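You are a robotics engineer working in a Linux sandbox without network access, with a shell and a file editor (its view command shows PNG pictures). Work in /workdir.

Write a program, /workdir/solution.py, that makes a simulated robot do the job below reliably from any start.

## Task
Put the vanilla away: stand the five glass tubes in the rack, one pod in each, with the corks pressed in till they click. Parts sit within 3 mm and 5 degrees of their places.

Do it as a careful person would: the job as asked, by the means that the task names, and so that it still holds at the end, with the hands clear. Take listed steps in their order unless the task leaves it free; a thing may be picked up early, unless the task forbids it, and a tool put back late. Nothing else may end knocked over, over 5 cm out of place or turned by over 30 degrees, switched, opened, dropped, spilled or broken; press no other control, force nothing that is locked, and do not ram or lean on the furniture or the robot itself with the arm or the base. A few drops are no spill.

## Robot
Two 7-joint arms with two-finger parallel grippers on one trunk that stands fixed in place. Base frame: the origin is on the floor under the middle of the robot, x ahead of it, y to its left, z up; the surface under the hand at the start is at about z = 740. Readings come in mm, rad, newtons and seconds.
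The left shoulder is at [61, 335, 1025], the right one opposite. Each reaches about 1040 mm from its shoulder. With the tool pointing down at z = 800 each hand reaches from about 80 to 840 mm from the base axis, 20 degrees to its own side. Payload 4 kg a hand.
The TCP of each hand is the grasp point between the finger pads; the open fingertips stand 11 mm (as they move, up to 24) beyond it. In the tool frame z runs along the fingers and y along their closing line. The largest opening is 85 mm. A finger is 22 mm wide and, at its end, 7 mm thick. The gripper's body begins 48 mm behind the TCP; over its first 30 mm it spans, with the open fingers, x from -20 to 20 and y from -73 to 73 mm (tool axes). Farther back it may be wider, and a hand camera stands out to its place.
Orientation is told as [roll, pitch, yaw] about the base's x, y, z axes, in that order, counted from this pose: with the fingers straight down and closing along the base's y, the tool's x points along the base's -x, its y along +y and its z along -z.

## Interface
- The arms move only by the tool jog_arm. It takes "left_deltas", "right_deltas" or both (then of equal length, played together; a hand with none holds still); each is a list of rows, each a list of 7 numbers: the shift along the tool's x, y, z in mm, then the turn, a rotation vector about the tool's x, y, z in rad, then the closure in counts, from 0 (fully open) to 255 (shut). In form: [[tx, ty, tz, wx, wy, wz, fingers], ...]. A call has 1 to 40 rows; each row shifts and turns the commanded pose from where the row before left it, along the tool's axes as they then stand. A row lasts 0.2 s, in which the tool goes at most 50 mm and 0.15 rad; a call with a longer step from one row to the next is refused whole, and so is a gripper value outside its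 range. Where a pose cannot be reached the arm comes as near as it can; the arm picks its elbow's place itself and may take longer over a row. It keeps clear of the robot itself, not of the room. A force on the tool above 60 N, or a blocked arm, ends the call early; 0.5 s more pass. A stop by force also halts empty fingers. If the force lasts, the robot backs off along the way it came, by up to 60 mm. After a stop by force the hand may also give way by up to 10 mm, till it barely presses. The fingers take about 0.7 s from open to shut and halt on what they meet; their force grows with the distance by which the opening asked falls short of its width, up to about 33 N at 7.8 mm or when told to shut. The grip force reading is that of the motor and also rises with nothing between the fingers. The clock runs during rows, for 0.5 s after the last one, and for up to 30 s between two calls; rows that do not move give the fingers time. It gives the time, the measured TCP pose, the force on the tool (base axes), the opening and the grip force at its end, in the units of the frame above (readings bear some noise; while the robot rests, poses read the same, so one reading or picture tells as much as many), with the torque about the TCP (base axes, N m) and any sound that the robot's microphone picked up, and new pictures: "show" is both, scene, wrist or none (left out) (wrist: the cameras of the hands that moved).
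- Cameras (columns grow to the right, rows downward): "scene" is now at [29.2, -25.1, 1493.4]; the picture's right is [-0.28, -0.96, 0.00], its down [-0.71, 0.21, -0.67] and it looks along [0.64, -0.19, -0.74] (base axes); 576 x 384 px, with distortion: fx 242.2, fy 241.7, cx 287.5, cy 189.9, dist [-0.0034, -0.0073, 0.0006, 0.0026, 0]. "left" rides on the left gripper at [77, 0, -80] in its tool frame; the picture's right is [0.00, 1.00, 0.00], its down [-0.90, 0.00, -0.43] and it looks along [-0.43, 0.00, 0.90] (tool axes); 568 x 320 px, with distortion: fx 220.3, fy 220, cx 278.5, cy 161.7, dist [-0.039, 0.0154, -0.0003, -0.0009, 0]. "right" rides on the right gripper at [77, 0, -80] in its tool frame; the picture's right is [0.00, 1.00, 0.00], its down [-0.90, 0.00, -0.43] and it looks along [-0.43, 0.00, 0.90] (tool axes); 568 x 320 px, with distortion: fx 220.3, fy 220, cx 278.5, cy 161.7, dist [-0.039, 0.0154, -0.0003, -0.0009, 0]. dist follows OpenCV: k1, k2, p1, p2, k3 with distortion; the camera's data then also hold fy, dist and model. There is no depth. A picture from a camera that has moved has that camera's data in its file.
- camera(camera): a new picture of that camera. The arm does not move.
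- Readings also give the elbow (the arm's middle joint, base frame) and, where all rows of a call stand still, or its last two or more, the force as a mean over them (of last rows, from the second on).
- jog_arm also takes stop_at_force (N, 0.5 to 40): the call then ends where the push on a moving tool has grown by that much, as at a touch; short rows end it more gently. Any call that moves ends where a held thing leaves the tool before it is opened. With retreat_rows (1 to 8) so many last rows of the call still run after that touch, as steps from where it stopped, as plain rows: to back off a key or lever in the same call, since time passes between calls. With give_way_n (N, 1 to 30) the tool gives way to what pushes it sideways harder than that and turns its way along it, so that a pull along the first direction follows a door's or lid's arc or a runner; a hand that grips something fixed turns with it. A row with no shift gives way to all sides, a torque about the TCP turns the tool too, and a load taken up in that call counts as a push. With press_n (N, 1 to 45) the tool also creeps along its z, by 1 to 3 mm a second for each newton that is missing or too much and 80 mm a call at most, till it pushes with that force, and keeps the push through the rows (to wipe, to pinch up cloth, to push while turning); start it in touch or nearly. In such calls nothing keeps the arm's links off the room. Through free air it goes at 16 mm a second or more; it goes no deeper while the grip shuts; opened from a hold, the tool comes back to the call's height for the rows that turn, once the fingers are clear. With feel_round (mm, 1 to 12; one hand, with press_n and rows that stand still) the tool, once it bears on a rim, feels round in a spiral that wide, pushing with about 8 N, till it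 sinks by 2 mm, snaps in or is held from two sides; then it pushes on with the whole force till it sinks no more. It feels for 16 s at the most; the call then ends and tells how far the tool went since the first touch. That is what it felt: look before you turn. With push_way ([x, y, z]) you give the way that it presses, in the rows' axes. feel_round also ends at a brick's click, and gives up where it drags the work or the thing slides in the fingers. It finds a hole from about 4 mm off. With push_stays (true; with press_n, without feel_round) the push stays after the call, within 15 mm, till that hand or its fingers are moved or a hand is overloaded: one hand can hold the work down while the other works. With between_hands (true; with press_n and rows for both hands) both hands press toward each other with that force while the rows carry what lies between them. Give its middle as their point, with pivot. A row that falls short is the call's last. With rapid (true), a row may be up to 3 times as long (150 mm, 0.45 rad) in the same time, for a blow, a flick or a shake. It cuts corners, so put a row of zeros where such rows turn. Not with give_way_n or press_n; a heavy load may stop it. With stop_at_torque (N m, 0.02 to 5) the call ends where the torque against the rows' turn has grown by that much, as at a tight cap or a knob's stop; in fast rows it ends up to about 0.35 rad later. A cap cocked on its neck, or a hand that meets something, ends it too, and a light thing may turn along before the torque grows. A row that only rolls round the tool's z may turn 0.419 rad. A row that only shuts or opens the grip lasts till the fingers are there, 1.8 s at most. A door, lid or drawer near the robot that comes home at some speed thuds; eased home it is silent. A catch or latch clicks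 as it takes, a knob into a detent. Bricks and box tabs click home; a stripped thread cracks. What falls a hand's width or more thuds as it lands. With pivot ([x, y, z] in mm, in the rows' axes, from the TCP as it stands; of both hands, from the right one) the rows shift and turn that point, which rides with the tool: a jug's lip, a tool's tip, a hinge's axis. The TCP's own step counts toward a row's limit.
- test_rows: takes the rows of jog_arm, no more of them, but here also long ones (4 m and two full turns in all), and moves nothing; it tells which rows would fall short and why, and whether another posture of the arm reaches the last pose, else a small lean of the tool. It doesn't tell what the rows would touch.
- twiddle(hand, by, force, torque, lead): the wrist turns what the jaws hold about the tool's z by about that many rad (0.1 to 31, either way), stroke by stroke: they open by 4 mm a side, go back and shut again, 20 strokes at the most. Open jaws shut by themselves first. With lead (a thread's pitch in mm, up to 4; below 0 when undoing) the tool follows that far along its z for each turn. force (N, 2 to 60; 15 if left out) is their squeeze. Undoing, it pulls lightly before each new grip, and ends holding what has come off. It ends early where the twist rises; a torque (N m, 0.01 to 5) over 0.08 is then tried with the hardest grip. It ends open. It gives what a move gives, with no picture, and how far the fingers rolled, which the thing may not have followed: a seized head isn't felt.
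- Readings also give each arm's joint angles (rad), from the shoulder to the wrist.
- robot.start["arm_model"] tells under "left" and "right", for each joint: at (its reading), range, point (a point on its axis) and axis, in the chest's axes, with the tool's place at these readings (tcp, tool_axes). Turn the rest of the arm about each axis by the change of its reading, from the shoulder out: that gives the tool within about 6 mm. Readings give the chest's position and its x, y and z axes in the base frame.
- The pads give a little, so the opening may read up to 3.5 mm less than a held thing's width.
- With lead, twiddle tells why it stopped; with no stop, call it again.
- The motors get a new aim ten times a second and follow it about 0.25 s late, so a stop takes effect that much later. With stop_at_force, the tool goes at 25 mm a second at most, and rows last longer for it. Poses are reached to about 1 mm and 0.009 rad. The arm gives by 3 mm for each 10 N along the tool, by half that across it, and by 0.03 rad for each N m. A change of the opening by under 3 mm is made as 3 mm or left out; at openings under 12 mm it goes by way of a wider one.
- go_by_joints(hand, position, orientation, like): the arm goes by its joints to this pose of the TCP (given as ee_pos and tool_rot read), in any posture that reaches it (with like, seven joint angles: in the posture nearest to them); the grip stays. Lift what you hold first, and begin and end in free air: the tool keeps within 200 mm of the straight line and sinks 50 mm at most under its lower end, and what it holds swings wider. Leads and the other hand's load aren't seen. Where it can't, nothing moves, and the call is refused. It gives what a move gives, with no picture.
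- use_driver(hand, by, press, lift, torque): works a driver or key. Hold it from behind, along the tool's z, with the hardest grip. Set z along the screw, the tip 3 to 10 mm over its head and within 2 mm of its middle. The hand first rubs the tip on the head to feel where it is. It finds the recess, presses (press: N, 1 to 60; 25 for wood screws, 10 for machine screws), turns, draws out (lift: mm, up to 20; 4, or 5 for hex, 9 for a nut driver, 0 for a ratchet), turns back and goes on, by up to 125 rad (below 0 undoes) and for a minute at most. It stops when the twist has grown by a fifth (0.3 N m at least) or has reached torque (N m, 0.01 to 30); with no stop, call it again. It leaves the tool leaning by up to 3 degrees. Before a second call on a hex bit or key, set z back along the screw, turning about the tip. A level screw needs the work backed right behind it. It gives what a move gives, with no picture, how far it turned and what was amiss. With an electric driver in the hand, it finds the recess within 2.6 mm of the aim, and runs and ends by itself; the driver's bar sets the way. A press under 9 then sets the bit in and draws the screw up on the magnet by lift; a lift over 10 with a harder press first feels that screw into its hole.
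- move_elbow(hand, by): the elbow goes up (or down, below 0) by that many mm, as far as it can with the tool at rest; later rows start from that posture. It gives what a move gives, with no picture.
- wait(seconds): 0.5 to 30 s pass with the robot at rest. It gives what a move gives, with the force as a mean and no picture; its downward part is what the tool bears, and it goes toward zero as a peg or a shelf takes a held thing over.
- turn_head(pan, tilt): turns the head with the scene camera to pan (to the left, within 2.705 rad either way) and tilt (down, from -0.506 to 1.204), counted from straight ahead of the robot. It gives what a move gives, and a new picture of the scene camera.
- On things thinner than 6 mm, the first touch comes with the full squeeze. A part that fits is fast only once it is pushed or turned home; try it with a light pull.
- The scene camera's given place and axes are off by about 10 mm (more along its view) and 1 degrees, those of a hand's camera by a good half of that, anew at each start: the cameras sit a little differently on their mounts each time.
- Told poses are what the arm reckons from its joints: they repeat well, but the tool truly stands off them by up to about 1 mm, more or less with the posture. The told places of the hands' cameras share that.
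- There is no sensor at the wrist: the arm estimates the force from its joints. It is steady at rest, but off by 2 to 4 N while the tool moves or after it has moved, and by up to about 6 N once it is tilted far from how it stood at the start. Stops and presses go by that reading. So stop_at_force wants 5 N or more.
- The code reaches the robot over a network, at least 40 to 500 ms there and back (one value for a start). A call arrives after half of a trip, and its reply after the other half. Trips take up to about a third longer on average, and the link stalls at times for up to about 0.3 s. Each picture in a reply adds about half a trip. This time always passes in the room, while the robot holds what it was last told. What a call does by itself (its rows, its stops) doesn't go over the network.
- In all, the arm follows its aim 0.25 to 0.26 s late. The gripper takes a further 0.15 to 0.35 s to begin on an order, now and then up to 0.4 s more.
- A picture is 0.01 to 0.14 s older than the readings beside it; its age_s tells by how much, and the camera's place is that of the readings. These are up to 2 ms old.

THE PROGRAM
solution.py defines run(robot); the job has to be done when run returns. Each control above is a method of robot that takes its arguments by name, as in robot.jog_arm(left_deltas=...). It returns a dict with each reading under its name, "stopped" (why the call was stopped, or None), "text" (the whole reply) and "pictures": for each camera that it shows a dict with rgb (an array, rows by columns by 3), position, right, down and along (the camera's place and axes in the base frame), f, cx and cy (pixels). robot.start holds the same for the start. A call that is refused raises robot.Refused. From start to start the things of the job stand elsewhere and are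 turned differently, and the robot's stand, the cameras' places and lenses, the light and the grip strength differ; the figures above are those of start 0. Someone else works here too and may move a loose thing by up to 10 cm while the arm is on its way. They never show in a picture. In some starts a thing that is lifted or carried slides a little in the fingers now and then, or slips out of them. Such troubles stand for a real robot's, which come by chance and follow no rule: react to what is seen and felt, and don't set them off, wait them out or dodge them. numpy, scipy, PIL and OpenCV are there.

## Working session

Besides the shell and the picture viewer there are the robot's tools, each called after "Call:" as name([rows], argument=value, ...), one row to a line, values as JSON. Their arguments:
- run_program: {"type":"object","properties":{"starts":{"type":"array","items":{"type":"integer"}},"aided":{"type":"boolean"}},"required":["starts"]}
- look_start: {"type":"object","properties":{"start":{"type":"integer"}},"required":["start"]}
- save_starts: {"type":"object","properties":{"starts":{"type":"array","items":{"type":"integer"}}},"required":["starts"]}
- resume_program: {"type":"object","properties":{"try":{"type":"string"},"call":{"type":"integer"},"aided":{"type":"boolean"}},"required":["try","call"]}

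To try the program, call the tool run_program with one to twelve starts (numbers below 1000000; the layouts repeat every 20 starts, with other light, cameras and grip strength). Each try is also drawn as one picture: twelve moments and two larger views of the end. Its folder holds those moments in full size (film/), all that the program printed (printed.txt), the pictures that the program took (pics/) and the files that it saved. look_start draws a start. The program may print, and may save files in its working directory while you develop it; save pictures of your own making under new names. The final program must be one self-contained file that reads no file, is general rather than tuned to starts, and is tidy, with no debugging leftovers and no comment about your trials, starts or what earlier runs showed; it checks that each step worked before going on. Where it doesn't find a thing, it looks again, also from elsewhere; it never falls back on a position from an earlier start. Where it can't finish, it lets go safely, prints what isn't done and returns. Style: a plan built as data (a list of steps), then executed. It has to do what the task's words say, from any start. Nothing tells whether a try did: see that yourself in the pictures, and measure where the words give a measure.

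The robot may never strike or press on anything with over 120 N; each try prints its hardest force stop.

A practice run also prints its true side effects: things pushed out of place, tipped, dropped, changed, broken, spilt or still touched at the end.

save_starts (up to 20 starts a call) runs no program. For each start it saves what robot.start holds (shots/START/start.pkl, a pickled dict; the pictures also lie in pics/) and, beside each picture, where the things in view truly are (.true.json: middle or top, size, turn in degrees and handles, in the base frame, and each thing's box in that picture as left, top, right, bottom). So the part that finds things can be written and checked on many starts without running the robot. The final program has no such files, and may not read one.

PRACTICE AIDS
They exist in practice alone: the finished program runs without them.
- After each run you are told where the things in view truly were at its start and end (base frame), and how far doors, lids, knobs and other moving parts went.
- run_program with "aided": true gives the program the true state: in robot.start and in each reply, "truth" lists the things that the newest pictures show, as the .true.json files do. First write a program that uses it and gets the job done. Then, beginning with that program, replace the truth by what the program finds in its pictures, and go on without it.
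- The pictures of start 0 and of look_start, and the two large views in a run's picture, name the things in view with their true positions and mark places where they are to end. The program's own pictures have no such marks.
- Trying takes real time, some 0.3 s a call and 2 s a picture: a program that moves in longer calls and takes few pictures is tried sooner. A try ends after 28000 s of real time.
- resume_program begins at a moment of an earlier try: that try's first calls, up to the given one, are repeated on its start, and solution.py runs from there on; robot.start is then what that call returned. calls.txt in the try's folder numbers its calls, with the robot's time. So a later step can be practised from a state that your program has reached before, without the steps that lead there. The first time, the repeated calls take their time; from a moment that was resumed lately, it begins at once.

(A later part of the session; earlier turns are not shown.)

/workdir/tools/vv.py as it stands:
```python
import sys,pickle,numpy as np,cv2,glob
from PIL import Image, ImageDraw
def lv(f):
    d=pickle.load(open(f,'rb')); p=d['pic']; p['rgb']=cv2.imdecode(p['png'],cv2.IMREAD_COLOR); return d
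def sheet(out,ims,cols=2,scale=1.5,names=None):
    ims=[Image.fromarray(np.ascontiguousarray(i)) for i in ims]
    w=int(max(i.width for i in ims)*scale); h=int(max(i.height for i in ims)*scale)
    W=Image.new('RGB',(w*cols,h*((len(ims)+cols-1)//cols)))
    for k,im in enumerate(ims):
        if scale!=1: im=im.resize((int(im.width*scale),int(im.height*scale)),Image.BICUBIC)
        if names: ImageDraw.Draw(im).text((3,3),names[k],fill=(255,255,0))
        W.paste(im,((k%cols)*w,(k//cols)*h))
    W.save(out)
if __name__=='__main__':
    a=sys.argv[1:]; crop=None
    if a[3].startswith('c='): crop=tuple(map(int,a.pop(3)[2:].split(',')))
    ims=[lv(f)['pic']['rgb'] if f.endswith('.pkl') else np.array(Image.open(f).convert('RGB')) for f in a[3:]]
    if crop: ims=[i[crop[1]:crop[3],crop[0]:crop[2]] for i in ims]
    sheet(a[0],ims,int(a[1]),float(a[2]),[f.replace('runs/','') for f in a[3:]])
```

```bash
cd /workdir && cat src/d_view.py src/e_find.py
```

```text
# ---------------------------------------------------------------- pictures and edges

OPPONENT = np.array([[1, 1, 1], [4, -4, 0], [0, 4, -4]], np.float32) / 3
CAMERA_PLACE = np.array([77.0, 0.0, -80.3])
CAMERA_AXES = np.array([[0, 1, 0], [-0.9025, 0, -0.4307], [-0.4307, 0, 0.9025]]).T


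def faint(brightness):
    """The slope in grey levels per pixel at which an edge counts half."""
    return 1.2 + 0.02 * brightness


def edginess(colour):
    """Each pixel's edge direction as a vector at twice the angle, of length 0 (flat) to 1 (clear edge)."""
    gx, gy = (cv2.Sobel(colour, cv2.CV_32F, *order, scale=1 / 8) for order in ((1, 0), (0, 1)))
    xx, xy, yy = (cv2.GaussianBlur(np.einsum("ijk,ijk->ij", a, b), (0, 0), 0.6)
                  for a, b in ((gx, gx), (gx, gy), (gy, gy)))
    slope = np.sqrt(xx + yy) + 1e-3
    crest = np.maximum(slope - cv2.GaussianBlur(slope, (0, 0), 2.0), 0)
    strength = crest / (crest + 0.25 * faint(colour[..., 0]) + 0.05 * slope)
    return np.dstack([xx - yy, 2 * xy]) * (strength / slope ** 2)[..., None]


def doubled(normals):
    return np.stack([normals[..., 0] ** 2 - normals[..., 1] ** 2, 2 * normals[..., 0] * normals[..., 1]], -1)


def lookup(image, pixels):
    """The image's values at any array of pixels."""
    flat = pixels.reshape(-1, 2).astype(np.float32)
    rows = np.resize(flat, (len(flat) // 256 + 1, 256, 2))
    values = cv2.remap(image, rows, None, cv2.INTER_LINEAR)
    return values.reshape(-1, *image.shape[2:])[:len(flat)].reshape(*pixels.shape[:-1], *image.shape[2:])


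class View:
    """A hand camera's picture, freed of distortion, with the tool's pose and opening at the time."""

    def __init__(self, picture, side, pose, opening, mount):
        self.K = np.array([[picture["f"], 0, picture["cx"]], [0, picture["fy"], picture["cy"]], [0, 0, 1]])
        self.size = picture["rgb"].shape[1::-1]
        maps = cv2.initUndistortRectifyMap(self.K, np.array(picture["dist"]), None, self.K, self.size, cv2.CV_32FC1)
        self.rgb = cv2.remap(picture["rgb"], *maps, cv2.INTER_CUBIC).astype(np.float32)
        self.colour = cv2.GaussianBlur(self.rgb @ OPPONENT.T, (0, 0), 0.7)
        self.sharp = edginess(self.colour)
        self.soft = cv2.GaussianBlur(self.sharp, (0, 0), 1.0)
        self.side, self.pose, self.opening = side, pose, opening
        self.remount(mount)

    def remount(self, mount):
        """Set the camera off its nominal place by a shift (mm) and a turn (degrees) in its own axes."""
        p, R = self.pose
        self.eye = p + R @ (CAMERA_PLACE + CAMERA_AXES @ mount[:3])
        self.axes = R @ CAMERA_AXES @ spin(np.radians(mount[3:]))
        self.__dict__.pop("free", None)

    def project(self, points):
        local = (points - self.eye) @ (self.axes @ self.K.T)
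        return local[..., :2] / np.maximum(local[..., 2:], 1.0)

    def trace(self, edges):
        """Pixels and unit normals of edge points."""
        pixels = self.project(edges[..., 0, :])
        way = unit(self.project(edges[..., 0, :] + 0.1 * edges[..., 1, :]) - pixels)
        return pixels, way[..., ::-1] * [1, -1]

    @cached_property
    def free(self):
        """1 where the picture shows the room, 0 at its border and on the hand's own fingers."""
        mask = np.zeros(self.size[::-1], np.float32)
        mask[4:-4, 4:-4] = 1
        (p, R), w = self.pose, self.opening / 2
        tip = FINGERTIP + 1 - 12 * (self.opening / FULL_OPENING) ** 3
        pad = list(product((-12, 12), (w, w + 8), (tip, tip - 40)))
        knuckle = list(product((-15, 15), (w + 3, w + 18), (tip - 22, tip - 60)))
        link = list(product((-15, 15), (w + 3, w + 33), (tip - 46,))) + list(product((-19, 19), (8, 75), (-70,)))
        for corners, sign in product((pad, knuckle, link), (1, -1)):
            pixels = self.project(p + np.multiply(corners, [1, sign, 1]) @ R.T)
            cv2.fillConvexPoly(mask, cv2.convexHull(np.round(pixels).astype(np.int32)), 0)
        return mask

    @cached_property
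    def tint(self):
        """The colours as logarithms against the table's, which is the brightest large patch of a warm colour."""
        logs = np.log(np.maximum(self.rgb, 0) + 6)
        warm = logs[(logs[..., 0] - logs[..., 2] > 0.25) & (self.free > 0)]
        return logs - (np.median(warm[warm.sum(1) >= np.median(warm.sum(1))], 0) if len(warm) else logs.mean((0, 1)))

    def sees(self, points, solids=()):
        """Which points lie in the picture with neither the fingers nor the solids in front of them."""
        seen = lookup(self.free, self.project(points)) > 0.5
        steps = np.r_[0.002, 0.005, np.linspace(0.1, 0.97, 40) ** 2]
        rays = points[seen, None] + (self.eye - points[seen])[:, None] * steps[:, None]
        for solid in solids:
            clear = solid.gap(rays).min(-1) > -0.2
            seen[seen], rays = clear, rays[clear]
        return seen

    def support(self, edges):
        """How well the picture bears out each edge point, from -1 to 1."""
        pixels, normals = self.trace(edges)
        return (lookup(self.sharp, pixels) * doubled(normals)).sum(-1)

    def nearest_edges(self, pixels, normals, reach):
        """For each point, the offset along its normal to the likeliest edge, and a weight for it."""
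        offsets = np.arange(-math.ceil(2 * reach) - 1, math.ceil(2 * reach) + 1.1, 0.5)
        line = pixels[:, None] + offsets[:, None] * normals[:, None]
        aside = normals[:, None, ::-1] * [1, -1]
        profile = sum(lookup(self.colour, line + s * aside) for s in (-1.5, 0, 1.5)) / 3
        slope = np.linalg.norm(np.gradient(profile, 0.5, axis=1), axis=-1)
        before, here, after = slope[:, :-2], slope[:, 1:-1], slope[:, 2:]
        peak = (here > before) & (here >= after)
        place = offsets[1:-1] + 0.25 * (after - before) / np.maximum(2 * here - before - after, 1e-6) * peak
        weight = peak * here ** 2 / (here ** 2 + (2 * faint(profile[:, 1:-1, 0])) ** 2)
        weight *= np.exp(-0.5 * (place / reach) ** 2)
        best = np.arange(len(pixels)), weight.argmax(1)
        return place[best], weight[best]


def align(views, edges_for, spread, reaches=(2, 2, 1.2, 1.2, 0.8, 0.8)):
    """The parameters for which the edges, one array for each view, lie best on the pictures' edges.

    They start at zero and are held near it according to `spread`.
    """
    def traced(x):
        return [view.trace(edges) for view, edges in zip(views, edges_for(x))]

    x, stiffness = np.zeros(len(spread)), np.diag(1 / np.square(spread, dtype=float))
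    for reach in reaches:
        nudged = [np.vstack([pixels for pixels, _ in traced(x + 0.01 * step)]) for step in np.eye(len(x))]
        now = traced(x)
        pixels, normals = (np.vstack(part) for part in zip(*now))
        offset, weight = np.hstack([view.nearest_edges(*trace, reach) for view, trace in zip(views, now)])
        J = np.column_stack([((moved - pixels) * normals).sum(1) / 0.01 for moved in nudged])
        base = weight
        for _ in range(4):
            step = np.linalg.solve(J.T * weight @ J + stiffness, J.T * weight @ offset - stiffness @ x)
            weight = base / (1 + ((J @ step - offset) / (0.6 * reach)) ** 2)
        x = x + step
    edges_for(x)
    return x


# ---------------------------------------------------------------- finding things

MAP_CORNER, MAP_CELLS, MAP_PITCH = np.array([280.0, -760.0]), (360, 760), 2.0
MARKS = {"tube": ((38, 41, 44, 47), (-7, -3, 0, 3, 7)), "pod": (tuple(range(-56, 57, 4)), (0,)),
         "cork": ((-6, 0, 6), (-7, 0, 7))}


def steepness(eye, points):
    """How much a look from the eye counts for these points: most from straight above and from near."""
    offset = eye - points
    distance = np.linalg.norm(offset, axis=-1)
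    return np.maximum(offset[..., 2] / distance - 0.5, 0) ** 2 * 1200 / distance


def map_cells(z):
    x, y = np.meshgrid(*(MAP_CORNER[i] + MAP_PITCH * np.arange(MAP_CELLS[i]) for i in range(2)))
    return np.dstack([x, y, np.full_like(x, z)]).astype(np.float32)


def top_map(views, z):
    """The views laid together at height z: their edges, and their colours as logarithms against the table's."""
    cells, total, weights = map_cells(z), 0.0, 0.002
    for view in views:
        pixels = view.project(cells).astype(np.float32)
        colour, tint, free = (cv2.remap(image, pixels, None, cv2.INTER_LINEAR)
                              for image in (view.colour, view.tint, view.free))
        weight = (cv2.erode(free, np.ones((3, 3))) * steepness(view.eye, cells))[..., None].astype(np.float32)
        total, weights = total + weight * np.dstack([edginess(colour), tint]), weights + weight
    return np.split(cv2.GaussianBlur(total / weights, (0, 0), 0.6), [2], axis=-1)


def likeness(kind, tint):
    """From 0 to 1, how much each cell looks like a tube's label, a pod or a cork."""
    light, redness, blueness = tint.mean(-1), tint[..., 0] - tint[..., 1], tint[..., 2] - tint[..., 1]
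    if kind == "pod":
        return np.clip(cv2.morphologyEx(light, cv2.MORPH_BLACKHAT, np.ones((9, 9))) / 0.5, 0, 1)
    if kind == "tube":
        return np.clip(cv2.morphologyEx(tint[..., 2], cv2.MORPH_TOPHAT, np.ones((17, 17))) / 0.9, 0, 1)
    wooden = np.clip(2 - np.hypot(redness - 0.03, blueness / 2) / 0.08, 0, 1) * np.clip(4 * light + 3, 0, 1)
    rosy = tint[..., 0] + 2 * redness
    nearby = cv2.GaussianBlur(wooden * rosy, (0, 0), 25) / (cv2.GaussianBlur(wooden, (0, 0), 25) + 1e-3)
    disc = cv2.getStructuringElement(cv2.MORPH_ELLIPSE, (17, 17))
    standing_out = cv2.morphologyEx(nearby + wooden * (rosy - nearby), cv2.MORPH_TOPHAT, disc)
    return wooden * np.clip(standing_out / 0.15, 0, 1)


def correlate(field, offsets, values):
    """For each cell, the mean product of the values and the field at these offsets from it."""
    cells = np.round(offsets[:, :2] / MAP_PITCH).astype(int)
    half = np.abs(cells).max(0)
    pattern = np.zeros((*(2 * half[::-1] + 1), field.shape[2]), np.float32)
    np.add.at(pattern, tuple((cells + half).T[::-1]), values / len(cells))
    return sum(cv2.filter2D(field[..., c], -1, pattern[..., c], borderType=cv2.BORDER_CONSTANT)
               for c in range(field.shape[2]))


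def proposals(views, shapes, count, apart, allowed=1.0):
    """The places where one of the shapes, each given at the origin, matches the views best, with their matches."""
    kind = shapes[0].kind
    maps = {z: top_map(views, z) for z in {round(shape.face()) for shape in shapes}}
    looks = {z: likeness(kind, tint)[..., None] for z, (_, tint) in maps.items() if kind in MARKS}
    best, which = np.zeros(MAP_CELLS[::-1]), np.zeros(MAP_CELLS[::-1], int)
    for i, shape in enumerate(shapes):
        z, edges = round(shape.face()), shape.edges(shape.centre + UP * 1e4)
        edges = edges[(np.abs(edges[:, 0, 2] - z) < 7) & (np.abs(edges[:, 1, 2]) < 0.8)]
        match = allowed * correlate(maps[z][0], edges[:, 0], -doubled(unit(edges[:, 1, :2])))
        if looks:
            places, aside = MARKS[kind]
            marks = shape.along(np.array(places))[:, None] + np.outer(aside, shape.side)
            match *= correlate(looks[z], marks.reshape(-1, 3), np.ones((1, 1)))
        which[match > best], best = i, np.maximum(best, match)
    found = []
    for _ in range(count):
        row, column = np.unravel_index(best.argmax(), best.shape)
        place = MAP_CORNER + MAP_PITCH * np.array([column, row])
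        found.append((float(best[row, column]), shapes[which[row, column]].shifted(np.r_[place, 0, 0, 0, 0])))
        cv2.circle(best, (int(column), int(row)), round(apart / MAP_PITCH), 0.0, -1)
    return found


def sightings(thing, views, solids=()):
    """The views that show enough of the thing, each with a mask of the edge points in sight."""
    masks = [view.sees(thing.edges(view.eye)[:, 0], [thing, *solids]) for view in views]
    return [(view, mask) for view, mask in zip(views, masks) if mask.sum() >= 14]


def supports(thing, sights):
    return np.hstack([[]] + [view.support(thing.edges(view.eye)[mask]) for view, mask in sights])


def nudge(thing, sights, offsets):
    """The thing, moved by the offset that brings its edges nearest to those in the pictures."""
    total = np.zeros(len(offsets))
    for view, mask in sights:
        pixels, normals = view.trace(edges := thing.edges(view.eye)[mask])
        field = lookup(view.soft, view.project(edges[:, 0] + offsets[:, None]))
        total += ((field * doubled(normals)).sum(-1) - 0.06).sum(-1)
    return total.max(), thing.shifted(np.r_[offsets[total.argmax()], 0, 0, 0])


def grid(*axes):
    """Offsets for (direction, reach, step) along each of the axes."""
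    offsets = np.zeros((1, 3))
    for way, reach, step in axes:
        offsets = (offsets[:, None] + np.outer(np.arange(-reach, reach + 0.01, step), way)).reshape(-1, 3)
    return offsets


def fit(thing, sights, spread, basis=np.eye(6)):
    """The thing, aligned with the pictures' edges by the shifts and turns in `basis`."""
    def edges_for(x):
        moved = thing.shifted(x @ basis)
        return [moved.edges(view.eye)[mask] for view, mask in sights]

    return thing.shifted(align([view for view, _ in sights], edges_for, spread) @ basis) if sights else thing


def best_fit(rivals, views, solids, offsets, spread, basis=np.eye(6), favour=lambda thing: 0.0):
    """The rival that the views bear out best once it is aligned with them, and its mean support."""
    nudged = [nudge(rival, sightings(rival, views, solids), offsets) for rival in rivals]
    results = []
    for _, thing in sorted(nudged, key=lambda entry: -entry[0] - favour(entry[1]))[:4]:
        thing = fit(thing, sightings(thing, views, solids), spread, basis)
        support = supports(thing, sightings(thing, views, solids))
        results.append(((support - 0.1).sum() + favour(thing), thing, float(support.sum() / (len(support) + 3))))
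    return max(results, key=lambda entry: entry[0])[1:]


def darkness(view, place):
    """How dark the darkest narrow stripe is that runs up the clear glass of a tube from this place."""
    across, stripes = unit(np.cross(UP, view.eye - place)), []
    for lean in np.linspace(-0.08, 0.08, 5):
        window = place + UP * 12 + grid((UP + lean * across, 20, 2), (across, 16, 1))
        light = cv2.blur(lookup(view.tint, view.project(window)).mean(-1).reshape(21, -1), (3, 3))
        stripes.append(np.percentile(cv2.morphologyEx(light, cv2.MORPH_BLACKHAT, np.ones((1, 13))), 40, 0)[9:-9])
    return float(np.max(stripes))


def pad_edges(view):
    """The edges of the wide open finger pads, where they stood for this view."""
    lines = (((-11, 42.5, 5), (-11, 42.5, -24)), ((11, 43.85, 5), (11, 43.85, -25)), ((11, 48.95, 6), (11, 48.95, -25)),
             ((11, 44.5, 6.75), (11, 48, 6.75)), ((11, 44.5, -27.45), (11, 48, -27.45)),
             ((-8, 42.5, 10.05), (8, 42.5, 10.05)))
    p, R = view.pose
    edges = np.vstack([line_edge(*np.multiply(line, [1, sign, 1]), 1.2) for line in lines for sign in (1, -1)])
    return edges @ R.T + [p, np.zeros(3)]


def calibrate(views, rack):
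    """One camera's mount and the rack's place for which the rack and the pads lie right in all the views.

    Also gives the mean support of the worse of the two.
    """
    masks = [view.sees(rack.edges(view.eye)[:, 0], [rack]) for view in views]
    pads = [pad_edges(view) for view in views]

    def moved(x):
        return rack.shifted([x[6], x[7], 0, 0, 0, x[8]])

    def edges_for(x, with_pads):
        for view in views:
            view.remount(x[:6])
        return [np.vstack([moved(x).edges(view.eye)[mask], *[pad] * with_pads])
                for view, mask, pad in zip(views, masks, pads)]

    def refined(x, with_pads, reaches):
        return x + align(views, lambda dx: edges_for(x + dx, with_pads), [5, 5, 5, 1, 1, 1, 10, 10, 3], reaches)

    def support(x):
        edges = edges_for(x, False)
        return [np.hstack([view.support(e) for view, e in zip(views, group)]).mean() for group in (edges, pads)]

    rough = refined(np.zeros(9), False, (8, 8, 6, 5, 4, 3, 3, 2, 2, 1.2))
    starts = [rough + depth * np.eye(9)[2] for depth in (-4, 0, 4)]
    x = max((refined(start, True, (4, 3, 3, 2, 2, 1.2, 1.2, 0.8, 0.8)) for start in starts), key=lambda x: sum(support(x)))
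    return x[:6], moved(x), min(support(x))
```

```bash
cd /workdir && cat src/f_scene.py src/g_grasp.py dev/spy.py; cat tools/lib.py tools/ed.py
```

```text
# ---------------------------------------------------------------- what is where

FLAT_SPREAD = [3, 3, 0.01, 0.01, 0.01, 2]
# How a part rests, as (tilt from upright, height of its middle over the surface).
RESTS = {"tube": ((90, 16.5), (90, 12.0)), "pod": ((90, 14.5), (90, 2.5)),
         "cork": ((0, 13.5), (180, 13.5), (90, 13.3), (67, 13.1))}
PLACED_HEIGHT = {"tube": 98.0, "pod": 89.0, "cork": 180.5}
# The least mean support for a thing to count as seen.
SEEN = {"rack": 0.2, "table": 0.1, "tray": 0.15, "board": 0.15, "card": 0.2,
        "tube": 0.25, "pod": 0.25, "cork": 0.17, "held": 0.28}


class Scene:
    """The fixtures, the parts that lie about, and the (kind, hole) of those that are in place."""

    def __init__(self):
        self.fixtures, self.loose, self.placed, self.doubts = {}, [], set(), []

    @property
    def rack(self):
        return self.fixtures["rack"]

    def goal(self, kind, hole):
        return Part.resting(kind, self.rack.hole(hole, PLACED_HEIGHT[kind]), self.rack.normal)

    def standing(self, but=None):
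        """The tubes and corks in the rack, except those at one hole."""
        return [self.goal(kind, hole) for kind, hole in sorted(self.placed) if kind != "pod" and hole != but]

    def obstacles(self, but=None):
        return [*self.fixtures.values(), *self.loose, *self.standing(but)]

    def level(self, place):
        """The height of the surface under a place."""
        trays = [self.fixtures[kind] for kind in ("tray", "board") if kind in self.fixtures]
        return BOARD if any(tray.gap(at_height(place, TABLE + 5)) < 4 for tray in trays) else TABLE

    def guesses(self, views, kind):
        """The likeliest places of a fixture."""
        allowed, heights = 1.0, (-10, 0, 10) if kind == "rack" else (0,)
        turns = {"rack": range(-50, 51, 2), "table": range(-8, 9), "card": range(-25, 26)}.get(kind, range(-30, 31, 2))
        if kind == "card":
            allowed = (map_cells(TABLE) - self.rack.centre)[..., 0] > 100
        shapes = [Fixture(kind, UP * (TABLE + z), normal) for normal in turns for z in heights]
        return [replace(guess, centre=at_height(guess.centre, TABLE))
                for _, guess in proposals(views, shapes, 3, 30, allowed)]

    def find_fixture(self, views, kind):
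        rivals = self.guesses(views, kind) + [self.fixtures[kind]] if kind in self.fixtures else self.guesses(views, kind)
        found, support = best_fit(rivals, views, self.standing(), grid((X, 3, 1.5), (Y, 3, 1.5)), FLAT_SPREAD)
        if support < SEEN[kind]:
            raise Setback(f"the {kind} was not found")
        self.fixtures[kind] = found

    def find_parts(self, views, kind, count):
        """The `count` likeliest loose parts of a kind, the surest first."""
        allowed = self.fixtures["table"].gap(map_cells(TABLE - 50)) < (-8 if kind == "cork" else -30)
        for tall in ("rack", "card"):
            allowed &= self.fixtures[tall].gap(map_cells(TABLE + 10)) > 3
        if kind == "cork":
            shapes = [Part.resting(kind, UP * (level + 13.5), 0, tilt) for level in (TABLE, BOARD) for tilt in (0, 180)]
            shapes += [Part.resting(kind, UP * (TABLE + 16), az, 80) for az in range(0, 360, 20)]
        else:
            shapes = [Part.resting(kind, UP * (TABLE + z), az, 90) for az in range(0, 360, 4) for z in (25, 9)]
        found = []
        for match, rough in proposals(views, shapes, count + 4, 24 if kind == "cork" else 35, allowed):
            near = [view for view in views if view.sees(rough.centre[None], [self.rack])[0]]
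            near = sorted(near, key=lambda view: -steepness(view.eye, rough.centre))[:3]
            part, support = self.identify(rough, near, 8, math.inf)
            doubts = sum(dist(place[:2], part.centre[:2]) < 15 for place in self.doubts)
            found.append((match * support / (1 + doubts), part))
        parts = []
        for _, part in sorted(found, key=lambda entry: -entry[0]):
            if all(dist(part.centre, other.centre) > 1.5 * RADIUS[kind] + 5 for other in parts):
                parts.append(part)
        return parts[:count]

    def take_stock(self, views, in_hand):
        for kind in ("rack", "table", "tray", "board", "card"):
            self.find_fixture(views, kind)
        self.loose = []
        for kind in RESTS:
            count = 5 - sum(placed == kind for placed, _ in self.placed) - in_hand.count(kind)
            self.loose += self.find_parts(views, kind, count) if count else []

    def identify(self, rough, views, reach, bias):
        """How a part rests within `reach` of its rough place, and its mean support.

        A cork that rests otherwise than thought has to fit better by `bias`.
        """
        kind, way = rough.kind, heading(rough.az)
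        level, solids = self.level(rough.centre), [self.rack, *self.standing()]
        if kind == "cork":
            ways = [(az, *rest) for rest in RESTS[kind] for az in (range(0, 360, 20) if rest[0] % 180 else (0,))]
            offsets, spread = grid((X, reach, 1.5), (Y, reach, 1.5)), [3, 3, 1, 0.1, 0.1, 8]
        else:
            ways = [(rough.az + az + flip, *rest) for rest in RESTS[kind] for az in (-2.5, 0, 2.5) for flip in (0, 180)]
            offsets, spread = grid((way, 2 * reach, 2), (np.cross(UP, way), reach, 1.5)), [3, 3, 2, 0.5, 0.5, 3]

        def favour(rival):
            return -bias if kind == "cork" and angle(rival.axis, rough.axis) > 30 else 0.0

        rivals = [Part.resting(kind, at_height(rough.centre, level + height), az, tilt) for az, tilt, height in ways]
        rivals = [rival for rival in rivals if favour(rival) > -math.inf]
        return best_fit(rivals, views, solids, offsets, spread, favour=favour)

    def look_again(self, part, views):
        """A loose part as close views show it; the last of them has to bear it out."""
        found, support = self.identify(part, views, 9, 5 / len(views))
        if support < SEEN[part.kind]:
            self.doubts += [part.centre] * (len(views) == 1)
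            raise Lost(f"the {part.kind} is not where it was seen")
        self.loose[self.loose.index(part)] = found
        self.check(found, views[-1])
        return found

    def check(self, part, view):
        """Make sure that a loose part still lies where it was found."""
        offsets = grid((X, 1.5, 0.75), (Y, 1.5, 0.75))
        if best_fit([part], [view], [self.rack], offsets, [1, 1, 0.3, 0.1, 0.1, 0.5])[1] < 0.6 * SEEN[part.kind]:
            raise Lost(f"the {part.kind} has been moved")

    def follow_rack(self, views, solids):
        """Keep up with the rack where it has been nudged."""
        offsets = grid((X, 4, 1), (Y, 4, 1))
        found, support = best_fit([self.rack], views, [*solids, *self.standing()], offsets, FLAT_SPREAD)
        if support < SEEN["rack"]:
            raise Lost("the rack is not where it was seen")
        self.fixtures["rack"] = self.rack.toward(found, 1.0 if dist(found.centre, self.rack.centre) > 3 else 0.5)

    def in_hand(self, held, pose, views, pivot):
        """How the held part sits in the fingers, where it may have slid or turned."""
        part, R = held.from_tool(*pose), pose[1]
        rivals = [part.pivoted(pivot, turn(R[:, 1], a)) for a in (-8, -4, 0, 4, 8)]
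        offsets = grid((R[:, 0], 9, 1), (R[:, 2], 7, 1))
        spread = [3, 0.5, 3, 0.3, 3, 2 if held.kind == "pod" else 0.3]
        found, support = best_fit(rivals, views, [self.rack], offsets, spread, np.kron(np.eye(2), R.T))
        slid = np.linalg.norm((found.foot - part.foot) * [1, 1, held.kind != "pod"])
        return found.to_tool(*pose) if support > SEEN["held"] and slid > 3 else held

    def shows(self, view, kind, hole):
        """Whether a view from nearby shows a part in its place."""
        goal = self.goal(kind, hole)
        if kind == "pod":
            return darkness(view, goal.centre) > 0.28
        offsets = grid((X, 2, 1), (Y, 2, 1))
        return best_fit([goal], [view], [self.rack], offsets, [2, 2, 2, 1, 1, 0.1])[1] > SEEN[kind]


# ---------------------------------------------------------------- ways to take and to place a part

GRAB = {"tube": 25.0, "pod": 25.5, "cork": 6.0}
OPENING = {"tube": 35.0, "pod": 22.0, "cork": 39.0}
GRIP_WIDTH = {"tube": (21.0, 27.0), "pod": (3.5, 11.0), "cork": (23.5, 29.0)}
ENTRY = {"tube": RACK_TOP, "pod": MOUTH, "cork": MOUTH}
HOVER, FINGER_HALF_WIDTH = 22.0, 11.0
# From which side the hand comes to the rack: degrees off its normal, toward the arm's own side.
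SWINGS = (45, 55, 35, 65, 20, 75, 0, 90, -20)
# With less bend than this (rad) the wrist is near its singularity and strays from straight lines.
WRIST_BEND = 0.3


@dataclass(eq=False)
class Grasp:
    """A pose to close the fingers in, and the part as they will then hold it, in the tool frame."""
    side: str
    p: np.ndarray
    R: np.ndarray
    held: Part

    def hover(self):
        return within_reach(self.side, self.p + UP * 70, self.R), self.R

    def is_like(self, other, mm, degrees):
        return self.side == other.side and dist(self.p, other.p) < mm and apart(self.R, other.R) < degrees


def pinched(part):
    """A part in the tool frame as the closing pads leave it: centred between them and parallel to them."""
    s = GRAB[part.kind]
    tangent = unit(part.along(s + 1) - part.along(s - 1))
    part = part.pivoted(s, spin(np.cross(tangent, unit(tangent * [1, 0, 1]))))
    return part.shifted([0, -part.along(s)[1], 0, 0, 0, 0])


def upright_tilt(held):
    """The hand's tilt at which the held part stands upright."""
    return math.degrees(math.atan2(held.axis[0], -held.axis[2]))


def styles(part):
    """The hand's (flip, tilt, bank about the part's axis) for which the pads close across the part."""
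    if part.kind != "cork":
        return product((0, 180) if part.kind == "pod" else (0,), (0, -12, 8), (0, 8, -8, 15, -15, 25, -25))
    if part.lying:
        return product((0, 180), (0, -15, 15, -30, 30, 45), (0, 15, -15))
    return product((0,), (12, 25) if part.axis[2] > 0 else (45, -30), range(-180, 180, 30))


def grasps(part, obstacles, like=None):
    """The grasps of a part that are within reach and touch nothing else, the best first."""
    near = [thing for thing in obstacles if thing is not part and thing.gap(part.centre) < 220]
    cloud, rated = hand_cloud(round(OPENING[part.kind])), []
    for flip, tilt, bank in styles(part):
        R = turn(part.axis, bank) @ tool_axes(part.az + flip, tilt)
        taken = replace(part, axis=-part.axis) if part.kind == "pod" and flip else part
        for shallow in (0, 3, 5.5, 8):
            p = taken.along(GRAB[part.kind]) - R[:, 2] * PINCH + UP * shallow
            room = clearance([(p + UP * z, R) for z in (0, 15, 35, 70)], cloud, near)
            if room > 0.4:
                break
        for side in SIDES:
            grasp = Grasp(side, p, R, pinched(taken.to_tool(p, R)))
            postures = [posture(side, *pose) for pose in ((p, R), (p + UP * 30, R), grasp.hover())]
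            if room > 0.4 and all(q is not None for q in postures):
                cost = 1.2 * shallow - min(room, 5) + 0.04 * angle(R[:, 2], -UP) + 0.01 * abs(azimuth(R[:, 0]))
                cost += 2 * (abs(postures[0][5]) < WRIST_BEND) - 0.01 * OUTWARD[side] * p[1]
                cost += 0.03 * abs(upright_tilt(grasp.held)) * (part.kind == "cork")
                if like:
                    cost += 0.03 * apart(like.R, R) + 2 * (side != like.side)
                rated.append((cost, grasp))
    return [grasp for _, grasp in sorted(rated, key=lambda entry: entry[0])]


def depth(held):
    """How far the held part's foot has to go in beyond its entry; a pod goes as far as the fingers let it."""
    if held.kind == "pod":
        return (UP * PINCH - held.foot) @ held.axis - FINGER_HALF_WIDTH
    return ENTRY[held.kind] - PLACED_HEIGHT[held.kind] + HALF_LENGTH[held.kind] - (held.kind == "cork")


def handy(side, poses, cloud, obstacles, margin, bend=0.0):
    """Whether the arm reaches all these poses, and keeps the margin there."""
    postures = (posture(side, *pose) for pose in poses)
    return all(q is not None and abs(q[5]) >= bend for q in postures) and clearance(poses, cloud, obstacles) > margin


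def placing(side, held, scene, hole, swings=SWINGS, like=None):
    """The first handy pose that holds the part upright just over its entry, or None. Axes near `like` come first."""
    tilt, cloud = upright_tilt(held), hand_cloud(round(OPENING[held.kind]))
    if not -70 < tilt < 105:
        return None
    ways = [tool_axes(scene.rack.normal - OUTWARD[side] * swing + 180 * (tilt < -20), tilt) for swing in swings]
    ways = [spin(np.cross(R @ held.axis, UP)) @ R for R in ways]
    familiar = [(0, R) for R in ways if like is not None and apart(R, like) < 9]
    for bend, R in familiar + list(product((WRIST_BEND, 0), ways)):
        p = scene.rack.hole(hole, ENTRY[held.kind] + HOVER) - R @ held.foot
        column = [(p - UP * z, R) for z in (-15, HOVER, HOVER + depth(held) - 7)]
        if handy(side, column, cloud, scene.obstacles(but=hole), 3, bend):
            return p, R
    return None


def resting_place(arm, scene):
    """A pose that sets the held part down on a free spot: a cork as near upright as may be, the others flat."""
    held, cloud = arm.held, np.vstack([hand_cloud(60), arm.held.cloud()])
    tilt = np.clip(upright_tilt(held), -30, 45) if held.kind == "cork" else upright_tilt(held) - 90
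    spots = sorted(product(range(420, 760, 25), range(-450, 451, 25)), key=lambda s: dist(s, (540, OUTWARD[arm.side] * 130)))
    for spot in (at_height(spot, TABLE) for spot in spots):
        if scene.fixtures["table"].gap(spot - UP * 50) > -49 or scene.fixtures["tray"].gap(spot) < 40:
            continue
        for az in (0, -45, 45, -90, 90):
            R = tool_axes(az + 180 * (tilt < -20), tilt)
            p = at_height(spot - R @ held.centre, scene.level(spot) - (cloud @ R.T)[:, 2].min())
            raised = [(p + UP * z, R) for z in (26, 60)]
            if posture(arm.side, p, R) is not None and handy(arm.side, raised, cloud, scene.obstacles(), 25):
                return p, R
    raise Setback(f"no free spot for the {held.kind}")


# ================= development only: logs against the truth, saves pictures
import pickle, time, traceback
KIND = {'glass tube': 'tube', 'whole vanilla pod': 'pod', 'cork stopper': 'cork', 'tube rack': 'rack'}
np.set_printoptions(suppress=True, precision=1, linewidth=200)
class Spy:
    def __init__(s, robot):
        s.r, s.start, s.Refused = robot, robot.start, robot.Refused; s.n = 0; s.last = dict(robot.start); s.tags = []; s.truth = None; s.job = None
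        s.f = open('log.txt', 'w'); s.step = ''
    def log(s, *a):
        print(*a, file=s.f, flush=True)
    def __getattr__(s, name):
        def call(**kw):
            rep = getattr(s.r, name)(**kw); s.n += 1
            s.last.update({k: v for k, v in rep.items() if k != 'pictures'})
            side = kw.get('hand') or kw.get('camera') or ('left' if 'left_deltas' in kw else 'right')
            tag = s.tags[-1] if s.tags else ''
            if name == 'camera':
                pic = dict(rep['pictures'][side]); pic['png'] = cv2.imencode('.png', pic.pop('rgb'))[1]; s.truth = rep.get('truth')
                J = s.job; flat = lambda t: None if t is None else dict(vars(t))
                state = dict(mount=J.arms[side].mount, fixtures={k: flat(v) for k, v in J.scene.fixtures.items()}, loose=[flat(p) for p in J.scene.loose], placed=set(J.scene.placed), held={h: flat(a.held) for h, a in J.arms.items()}, step=s.step)
                pickle.dump(dict(pic=pic, cam=side, tag=tag, truth=s.truth, state=state, readings={k: v for k, v in s.last.items() if k not in ('text', 'truth', 'arm_model')}), open(f'v{s.n:04d}_{tag}_{side}.pkl', 'wb'))
                s.log(f'  {s.n} PIC {tag} {side}')
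            else:
                s.log(' ', s.n, rep['time_s'], name[:3], side[0], tag, len(kw.get(side + '_deltas', [])), rep[side + '_ee_pos'], 'w', rep[side + '_width'], 'F', rep[side + '_wrist_force'], np.round(rep[side + '_joint angles'], 2).tolist(), (rep['stopped'] or '')[:60], ('HEARD ' + str(rep['heard'])) if rep.get('heard') else '')
                if rep.get('heard') and rep['heard'] != 'snap': print('   heard', rep['heard'], 'at call', s.n, s.step, tag)
            return rep
        return call
    def err(s, thing):
        T = [t for t in s.truth or [] if KIND.get(t['name']) == thing.kind]
        if not T: return ''
        t = min(T, key=lambda t: dist(t['centre'], thing.centre)); c = np.array(t['centre']); c[2] = np.mean(t['foot_top_z'])
        if thing.kind == 'rack': return f"err {(thing.centre - c)[:2]} {thing.normal - t['yaw'] - 90:.1f}"
        a = math.radians(t['tilt']); ax = heading(t['yaw'] + 90) * math.sin(a) + UP * math.cos(a); e = angle(ax, thing.axis)
        if thing.kind == 'pod' and e > 90: ax, e = -ax, 180 - e
        return f"err {thing.centre - c} {e:.1f}deg foot {thing.centre - c - (thing.axis - ax) * HALF_LENGTH[thing.kind]} (tilt {t['tilt']})"
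SPY = None
def tagged(cls, name, tag=None, after=None):
    f = getattr(cls, name)
    def g(self, *a, **k):
        if tag: SPY.tags.append(tag)
        try: r = f(self, *a, **k)
        finally:
            if tag: SPY.tags.pop()
        if after: after(self, r, *a)
        return r
    setattr(cls, name, g)
for _n in ('survey', 'calibrate', 'witness', 'is_in_place', 'take', 'close_on', 'line_up', 'insert', 'set_down', 'press', 'park'): tagged(Job, _n, _n.replace('_', ''))
tagged(Scene, 'take_stock', after=lambda sc, r, *a: [SPY.log('STOCK', P.kind, P.centre, round(getattr(P, 'normal', None) or 0, 1)) for P in [*sc.fixtures.values(), *sc.loose]])
tagged(Scene, 'follow_rack', after=lambda sc, r, *a: SPY.log('RACK', SPY.err(sc.rack)))
tagged(Scene, 'in_hand', after=lambda sc, r, held, pose, *a: SPY.log('HELD', held.kind, 'kept' if r is held else 'ADOPTED', 'prior', SPY.err(held.from_tool(*pose))))
tagged(Arm, 'feel_down', after=lambda arm, r, drop, *a: SPY.log('FEEL', SPY.tags[-1], arm.held.kind if arm.held else '', f'drop {drop:.1f} left {r:.1f}'))
tagged(Arm, 'feel_round', after=lambda arm, r: SPY.log('ROUND', arm.held.kind, f'sank {r:.1f}'))
_bf, _cal, _dk, _attempt, _run = best_fit, calibrate, darkness, attempt, run
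def best_fit(*a, **k):
    r = _bf(*a, **k); import sys; fr = sys._getframe(1); who = fr.f_code.co_name
    if who == 'identify': who = fr.f_back.f_code.co_name
    SPY.log('FIT', who, r[0].kind, f'{r[1]:.2f}', r[0].centre, '' if isinstance(r[0], Fixture) else f'tilt {angle(r[0].axis, UP):.0f}', SPY.err(r[0]) if who != 'find_parts' else '')
    return r
def calibrate(*a):
    r = _cal(*a); SPY.log('CAL', r[0].round(2).tolist(), f'{r[2]:.2f}', SPY.err(r[1]), len(a[0])); return r
def darkness(*a):
    r = _dk(*a); SPY.log('DARK', f'{r:.2f}', SPY.err(Part.resting('pod', a[1]))); return r
def attempt(robot, job, step):
    SPY.job = job; SPY.step = step.name; SPY.log('STEP', step.name, 'cpu %.0f' % time.process_time())
    act = step.action
    def action(*a):
        try: return act(*a)
        except Exception as e:
            SPY.log('TROUBLE', type(e).__name__, e); print('   [call %d]' % SPY.n, end=' '); raise
    return _attempt(robot, job, replace(step, action=action))
def run(robot):
    global SPY
    SPY = Spy(robot)
    try: _run(SPY)
    except Exception: traceback.print_exc(); SPY.log(traceback.format_exc())
    print('calls', SPY.n, 'time', SPY.last['time_s'], 'cpu %.0f' % time.process_time())
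import sys,glob,json,time,os; sys.path.insert(0,'/workdir/tools')
from vv import *
for _f in sorted(glob.glob('/workdir/src/[a-w]_*.py')): exec(compile(open(_f).read(),_f,'exec'))
np.set_printoptions(suppress=True,precision=2,linewidth=200)
RUNS=[2,3,4,5,7,8,9,10,11,12,13]
def files(n,pat): return sorted(glob.glob(f'/workdir/runs/008_start{n}/v*_{pat}.pkl'))
def true_rack(d):
    t=[t for t in d['truth'] if t['name']=='tube rack'][0]; return Fixture('rack',at_height(t['centre'],TABLE),t['yaw']+90)
def draw(view,edges_list,scale=3,crop=None,gain=None):
    im=view.rgb.copy(); 
    if crop is not None: x0,y0,x1,y1=crop; im=im[y0:y1,x0:x1]
    else: x0=y0=0
    if gain is None: gain=min(2.5,230/np.percentile(im,98))
    im=cv2.resize(np.clip(im*gain,0,255).astype(np.uint8),None,fx=scale,fy=scale,interpolation=cv2.INTER_CUBIC)
    for e,col in edges_list:
        for p in view.project(e[:,0] if e.ndim==3 else e):
            q=(p-[x0,y0]+.5)*scale-.5
            if np.abs(q).max()<5000: cv2.circle(im,(int(round(q[0]*8)),int(round(q[1]*8))),9,col,-1,cv2.LINE_AA,3)
    return im
def around(view,P,r):
    u,v=view.project(np.array(P,float)); u=int(np.clip(u,r,view.size[0]-r)); v=int(np.clip(v,r,view.size[1]-r)); return (u-r,v-r,u+r,v+r)
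def tool_pose(d,side):
    r=d['readings']; return np.array(r[side+'_ee_pos']),Rotation.from_euler('xyz',r[side+'_tool_rot']).as_matrix()@TOOL_AT_REST
def mounts(): return pickle.load(open('/workdir/out/mounts.pkl','rb'))
def plane_img(v,o,u,w,ur,wr,res):
    a=np.arange(ur[0],ur[1],res); b=np.arange(wr[0],wr[1],res)
    return lookup(v.rgb,v.project(np.array(o,float)+a[None,:,None]*u+b[:,None,None]*w))
def gridded(im,ur,vr,res,step=10,gain=None):
    if gain is None: gain=230/np.percentile(im,99)
    im=np.ascontiguousarray(np.clip(im*gain,0,255).astype(np.uint8))
    for u in range(int(np.ceil(ur[0]/step))*step,int(np.ceil(ur[1])),step):
        x=int(round((u-ur[0])/res)); im[:,x:x+1][::4]=(0,255,255); cv2.putText(im,str(u),(x+1,10),0,0.36,(255,255,0))
    for v in range(int(np.ceil(vr[0]/step))*step,int(np.ceil(vr[1])),step):
        y=int(round((v-vr[0])/res)); im[y:y+1,::4]=(0,255,255); cv2.putText(im,str(v),(1,y-1),0,0.36,(255,255,0))
    return im
def hand_view(d,mount=np.zeros(6)):
    return View(d['pic'],d['cam'],tool_pose(d,d['cam']),d['readings'][d['cam']+'_width'],mount)
KIND = {'glass tube': 'tube', 'whole vanilla pod': 'pod', 'cork stopper': 'cork'}
def true_parts(d,kind=None):
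    out=[]
    for t in d['truth']:
        k=KIND.get(t['name'])
        if k and kind in (None,k):
            c=np.array(t['centre']); a=math.radians(t['tilt']); c[2]=np.mean(t['foot_top_z']); out.append((k,c,heading(t['yaw']+90)*math.sin(a)+UP*math.cos(a),t))
    return out
def tp(P):
    k,c,a,t=P; return Part.resting(k,c,t['yaw']+90,t['tilt'])
def fit_part(P,views,spread,reaches=(3,3,2,2,1.2,1.2,.8,.8)):
    seen=[v.sees(P.edges(v.eye)[:,0],[P]) for v in views]
    x=align(views,lambda x:[P.shifted(x).edges(v.eye)[s] for v,s in zip(views,seen)],spread,reaches); Q=P.shifted(x)
    return Q,x,[float(v.support(Q.edges(v.eye)[s]).mean()) for v,s in zip(views,seen)]
def rfiles(run,pat='*'): return sorted(glob.glob(f'/workdir/runs/{run}/v{pat}.pkl'))
def load(f):
    d=lv(f); st=d['state']; sc=Scene(); sc.fixtures={k:Fixture(**v) for k,v in st['fixtures'].items()}; sc.loose=[Part(**p) for p in st['loose']]; sc.placed=st['placed']
    d['held']={h:(Part(**p).from_tool(*tool_pose(d,h)) if p else None) for h,p in st['held'].items()}
    return d,hand_view(d,st['mount']),sc
def seen_edges(t,v,solids=()):
    e=t.edges(v.eye); return e[v.sees(e[:,0],[t,*solids])]
def sub(f,a,b):
    f='/workdir/'+f; s=open(f).read(); assert s.count(a)==1,(f,a,s.count(a)); open(f,'w').write(s.replace(a,b))
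def between(f,a,b,new):
    f='/workdir/'+f; s=open(f).read(); i=s.index(a); j=s.index(b,i+1) if b else len(s); open(f,'w').write(s[:i]+new+s[j:])
```

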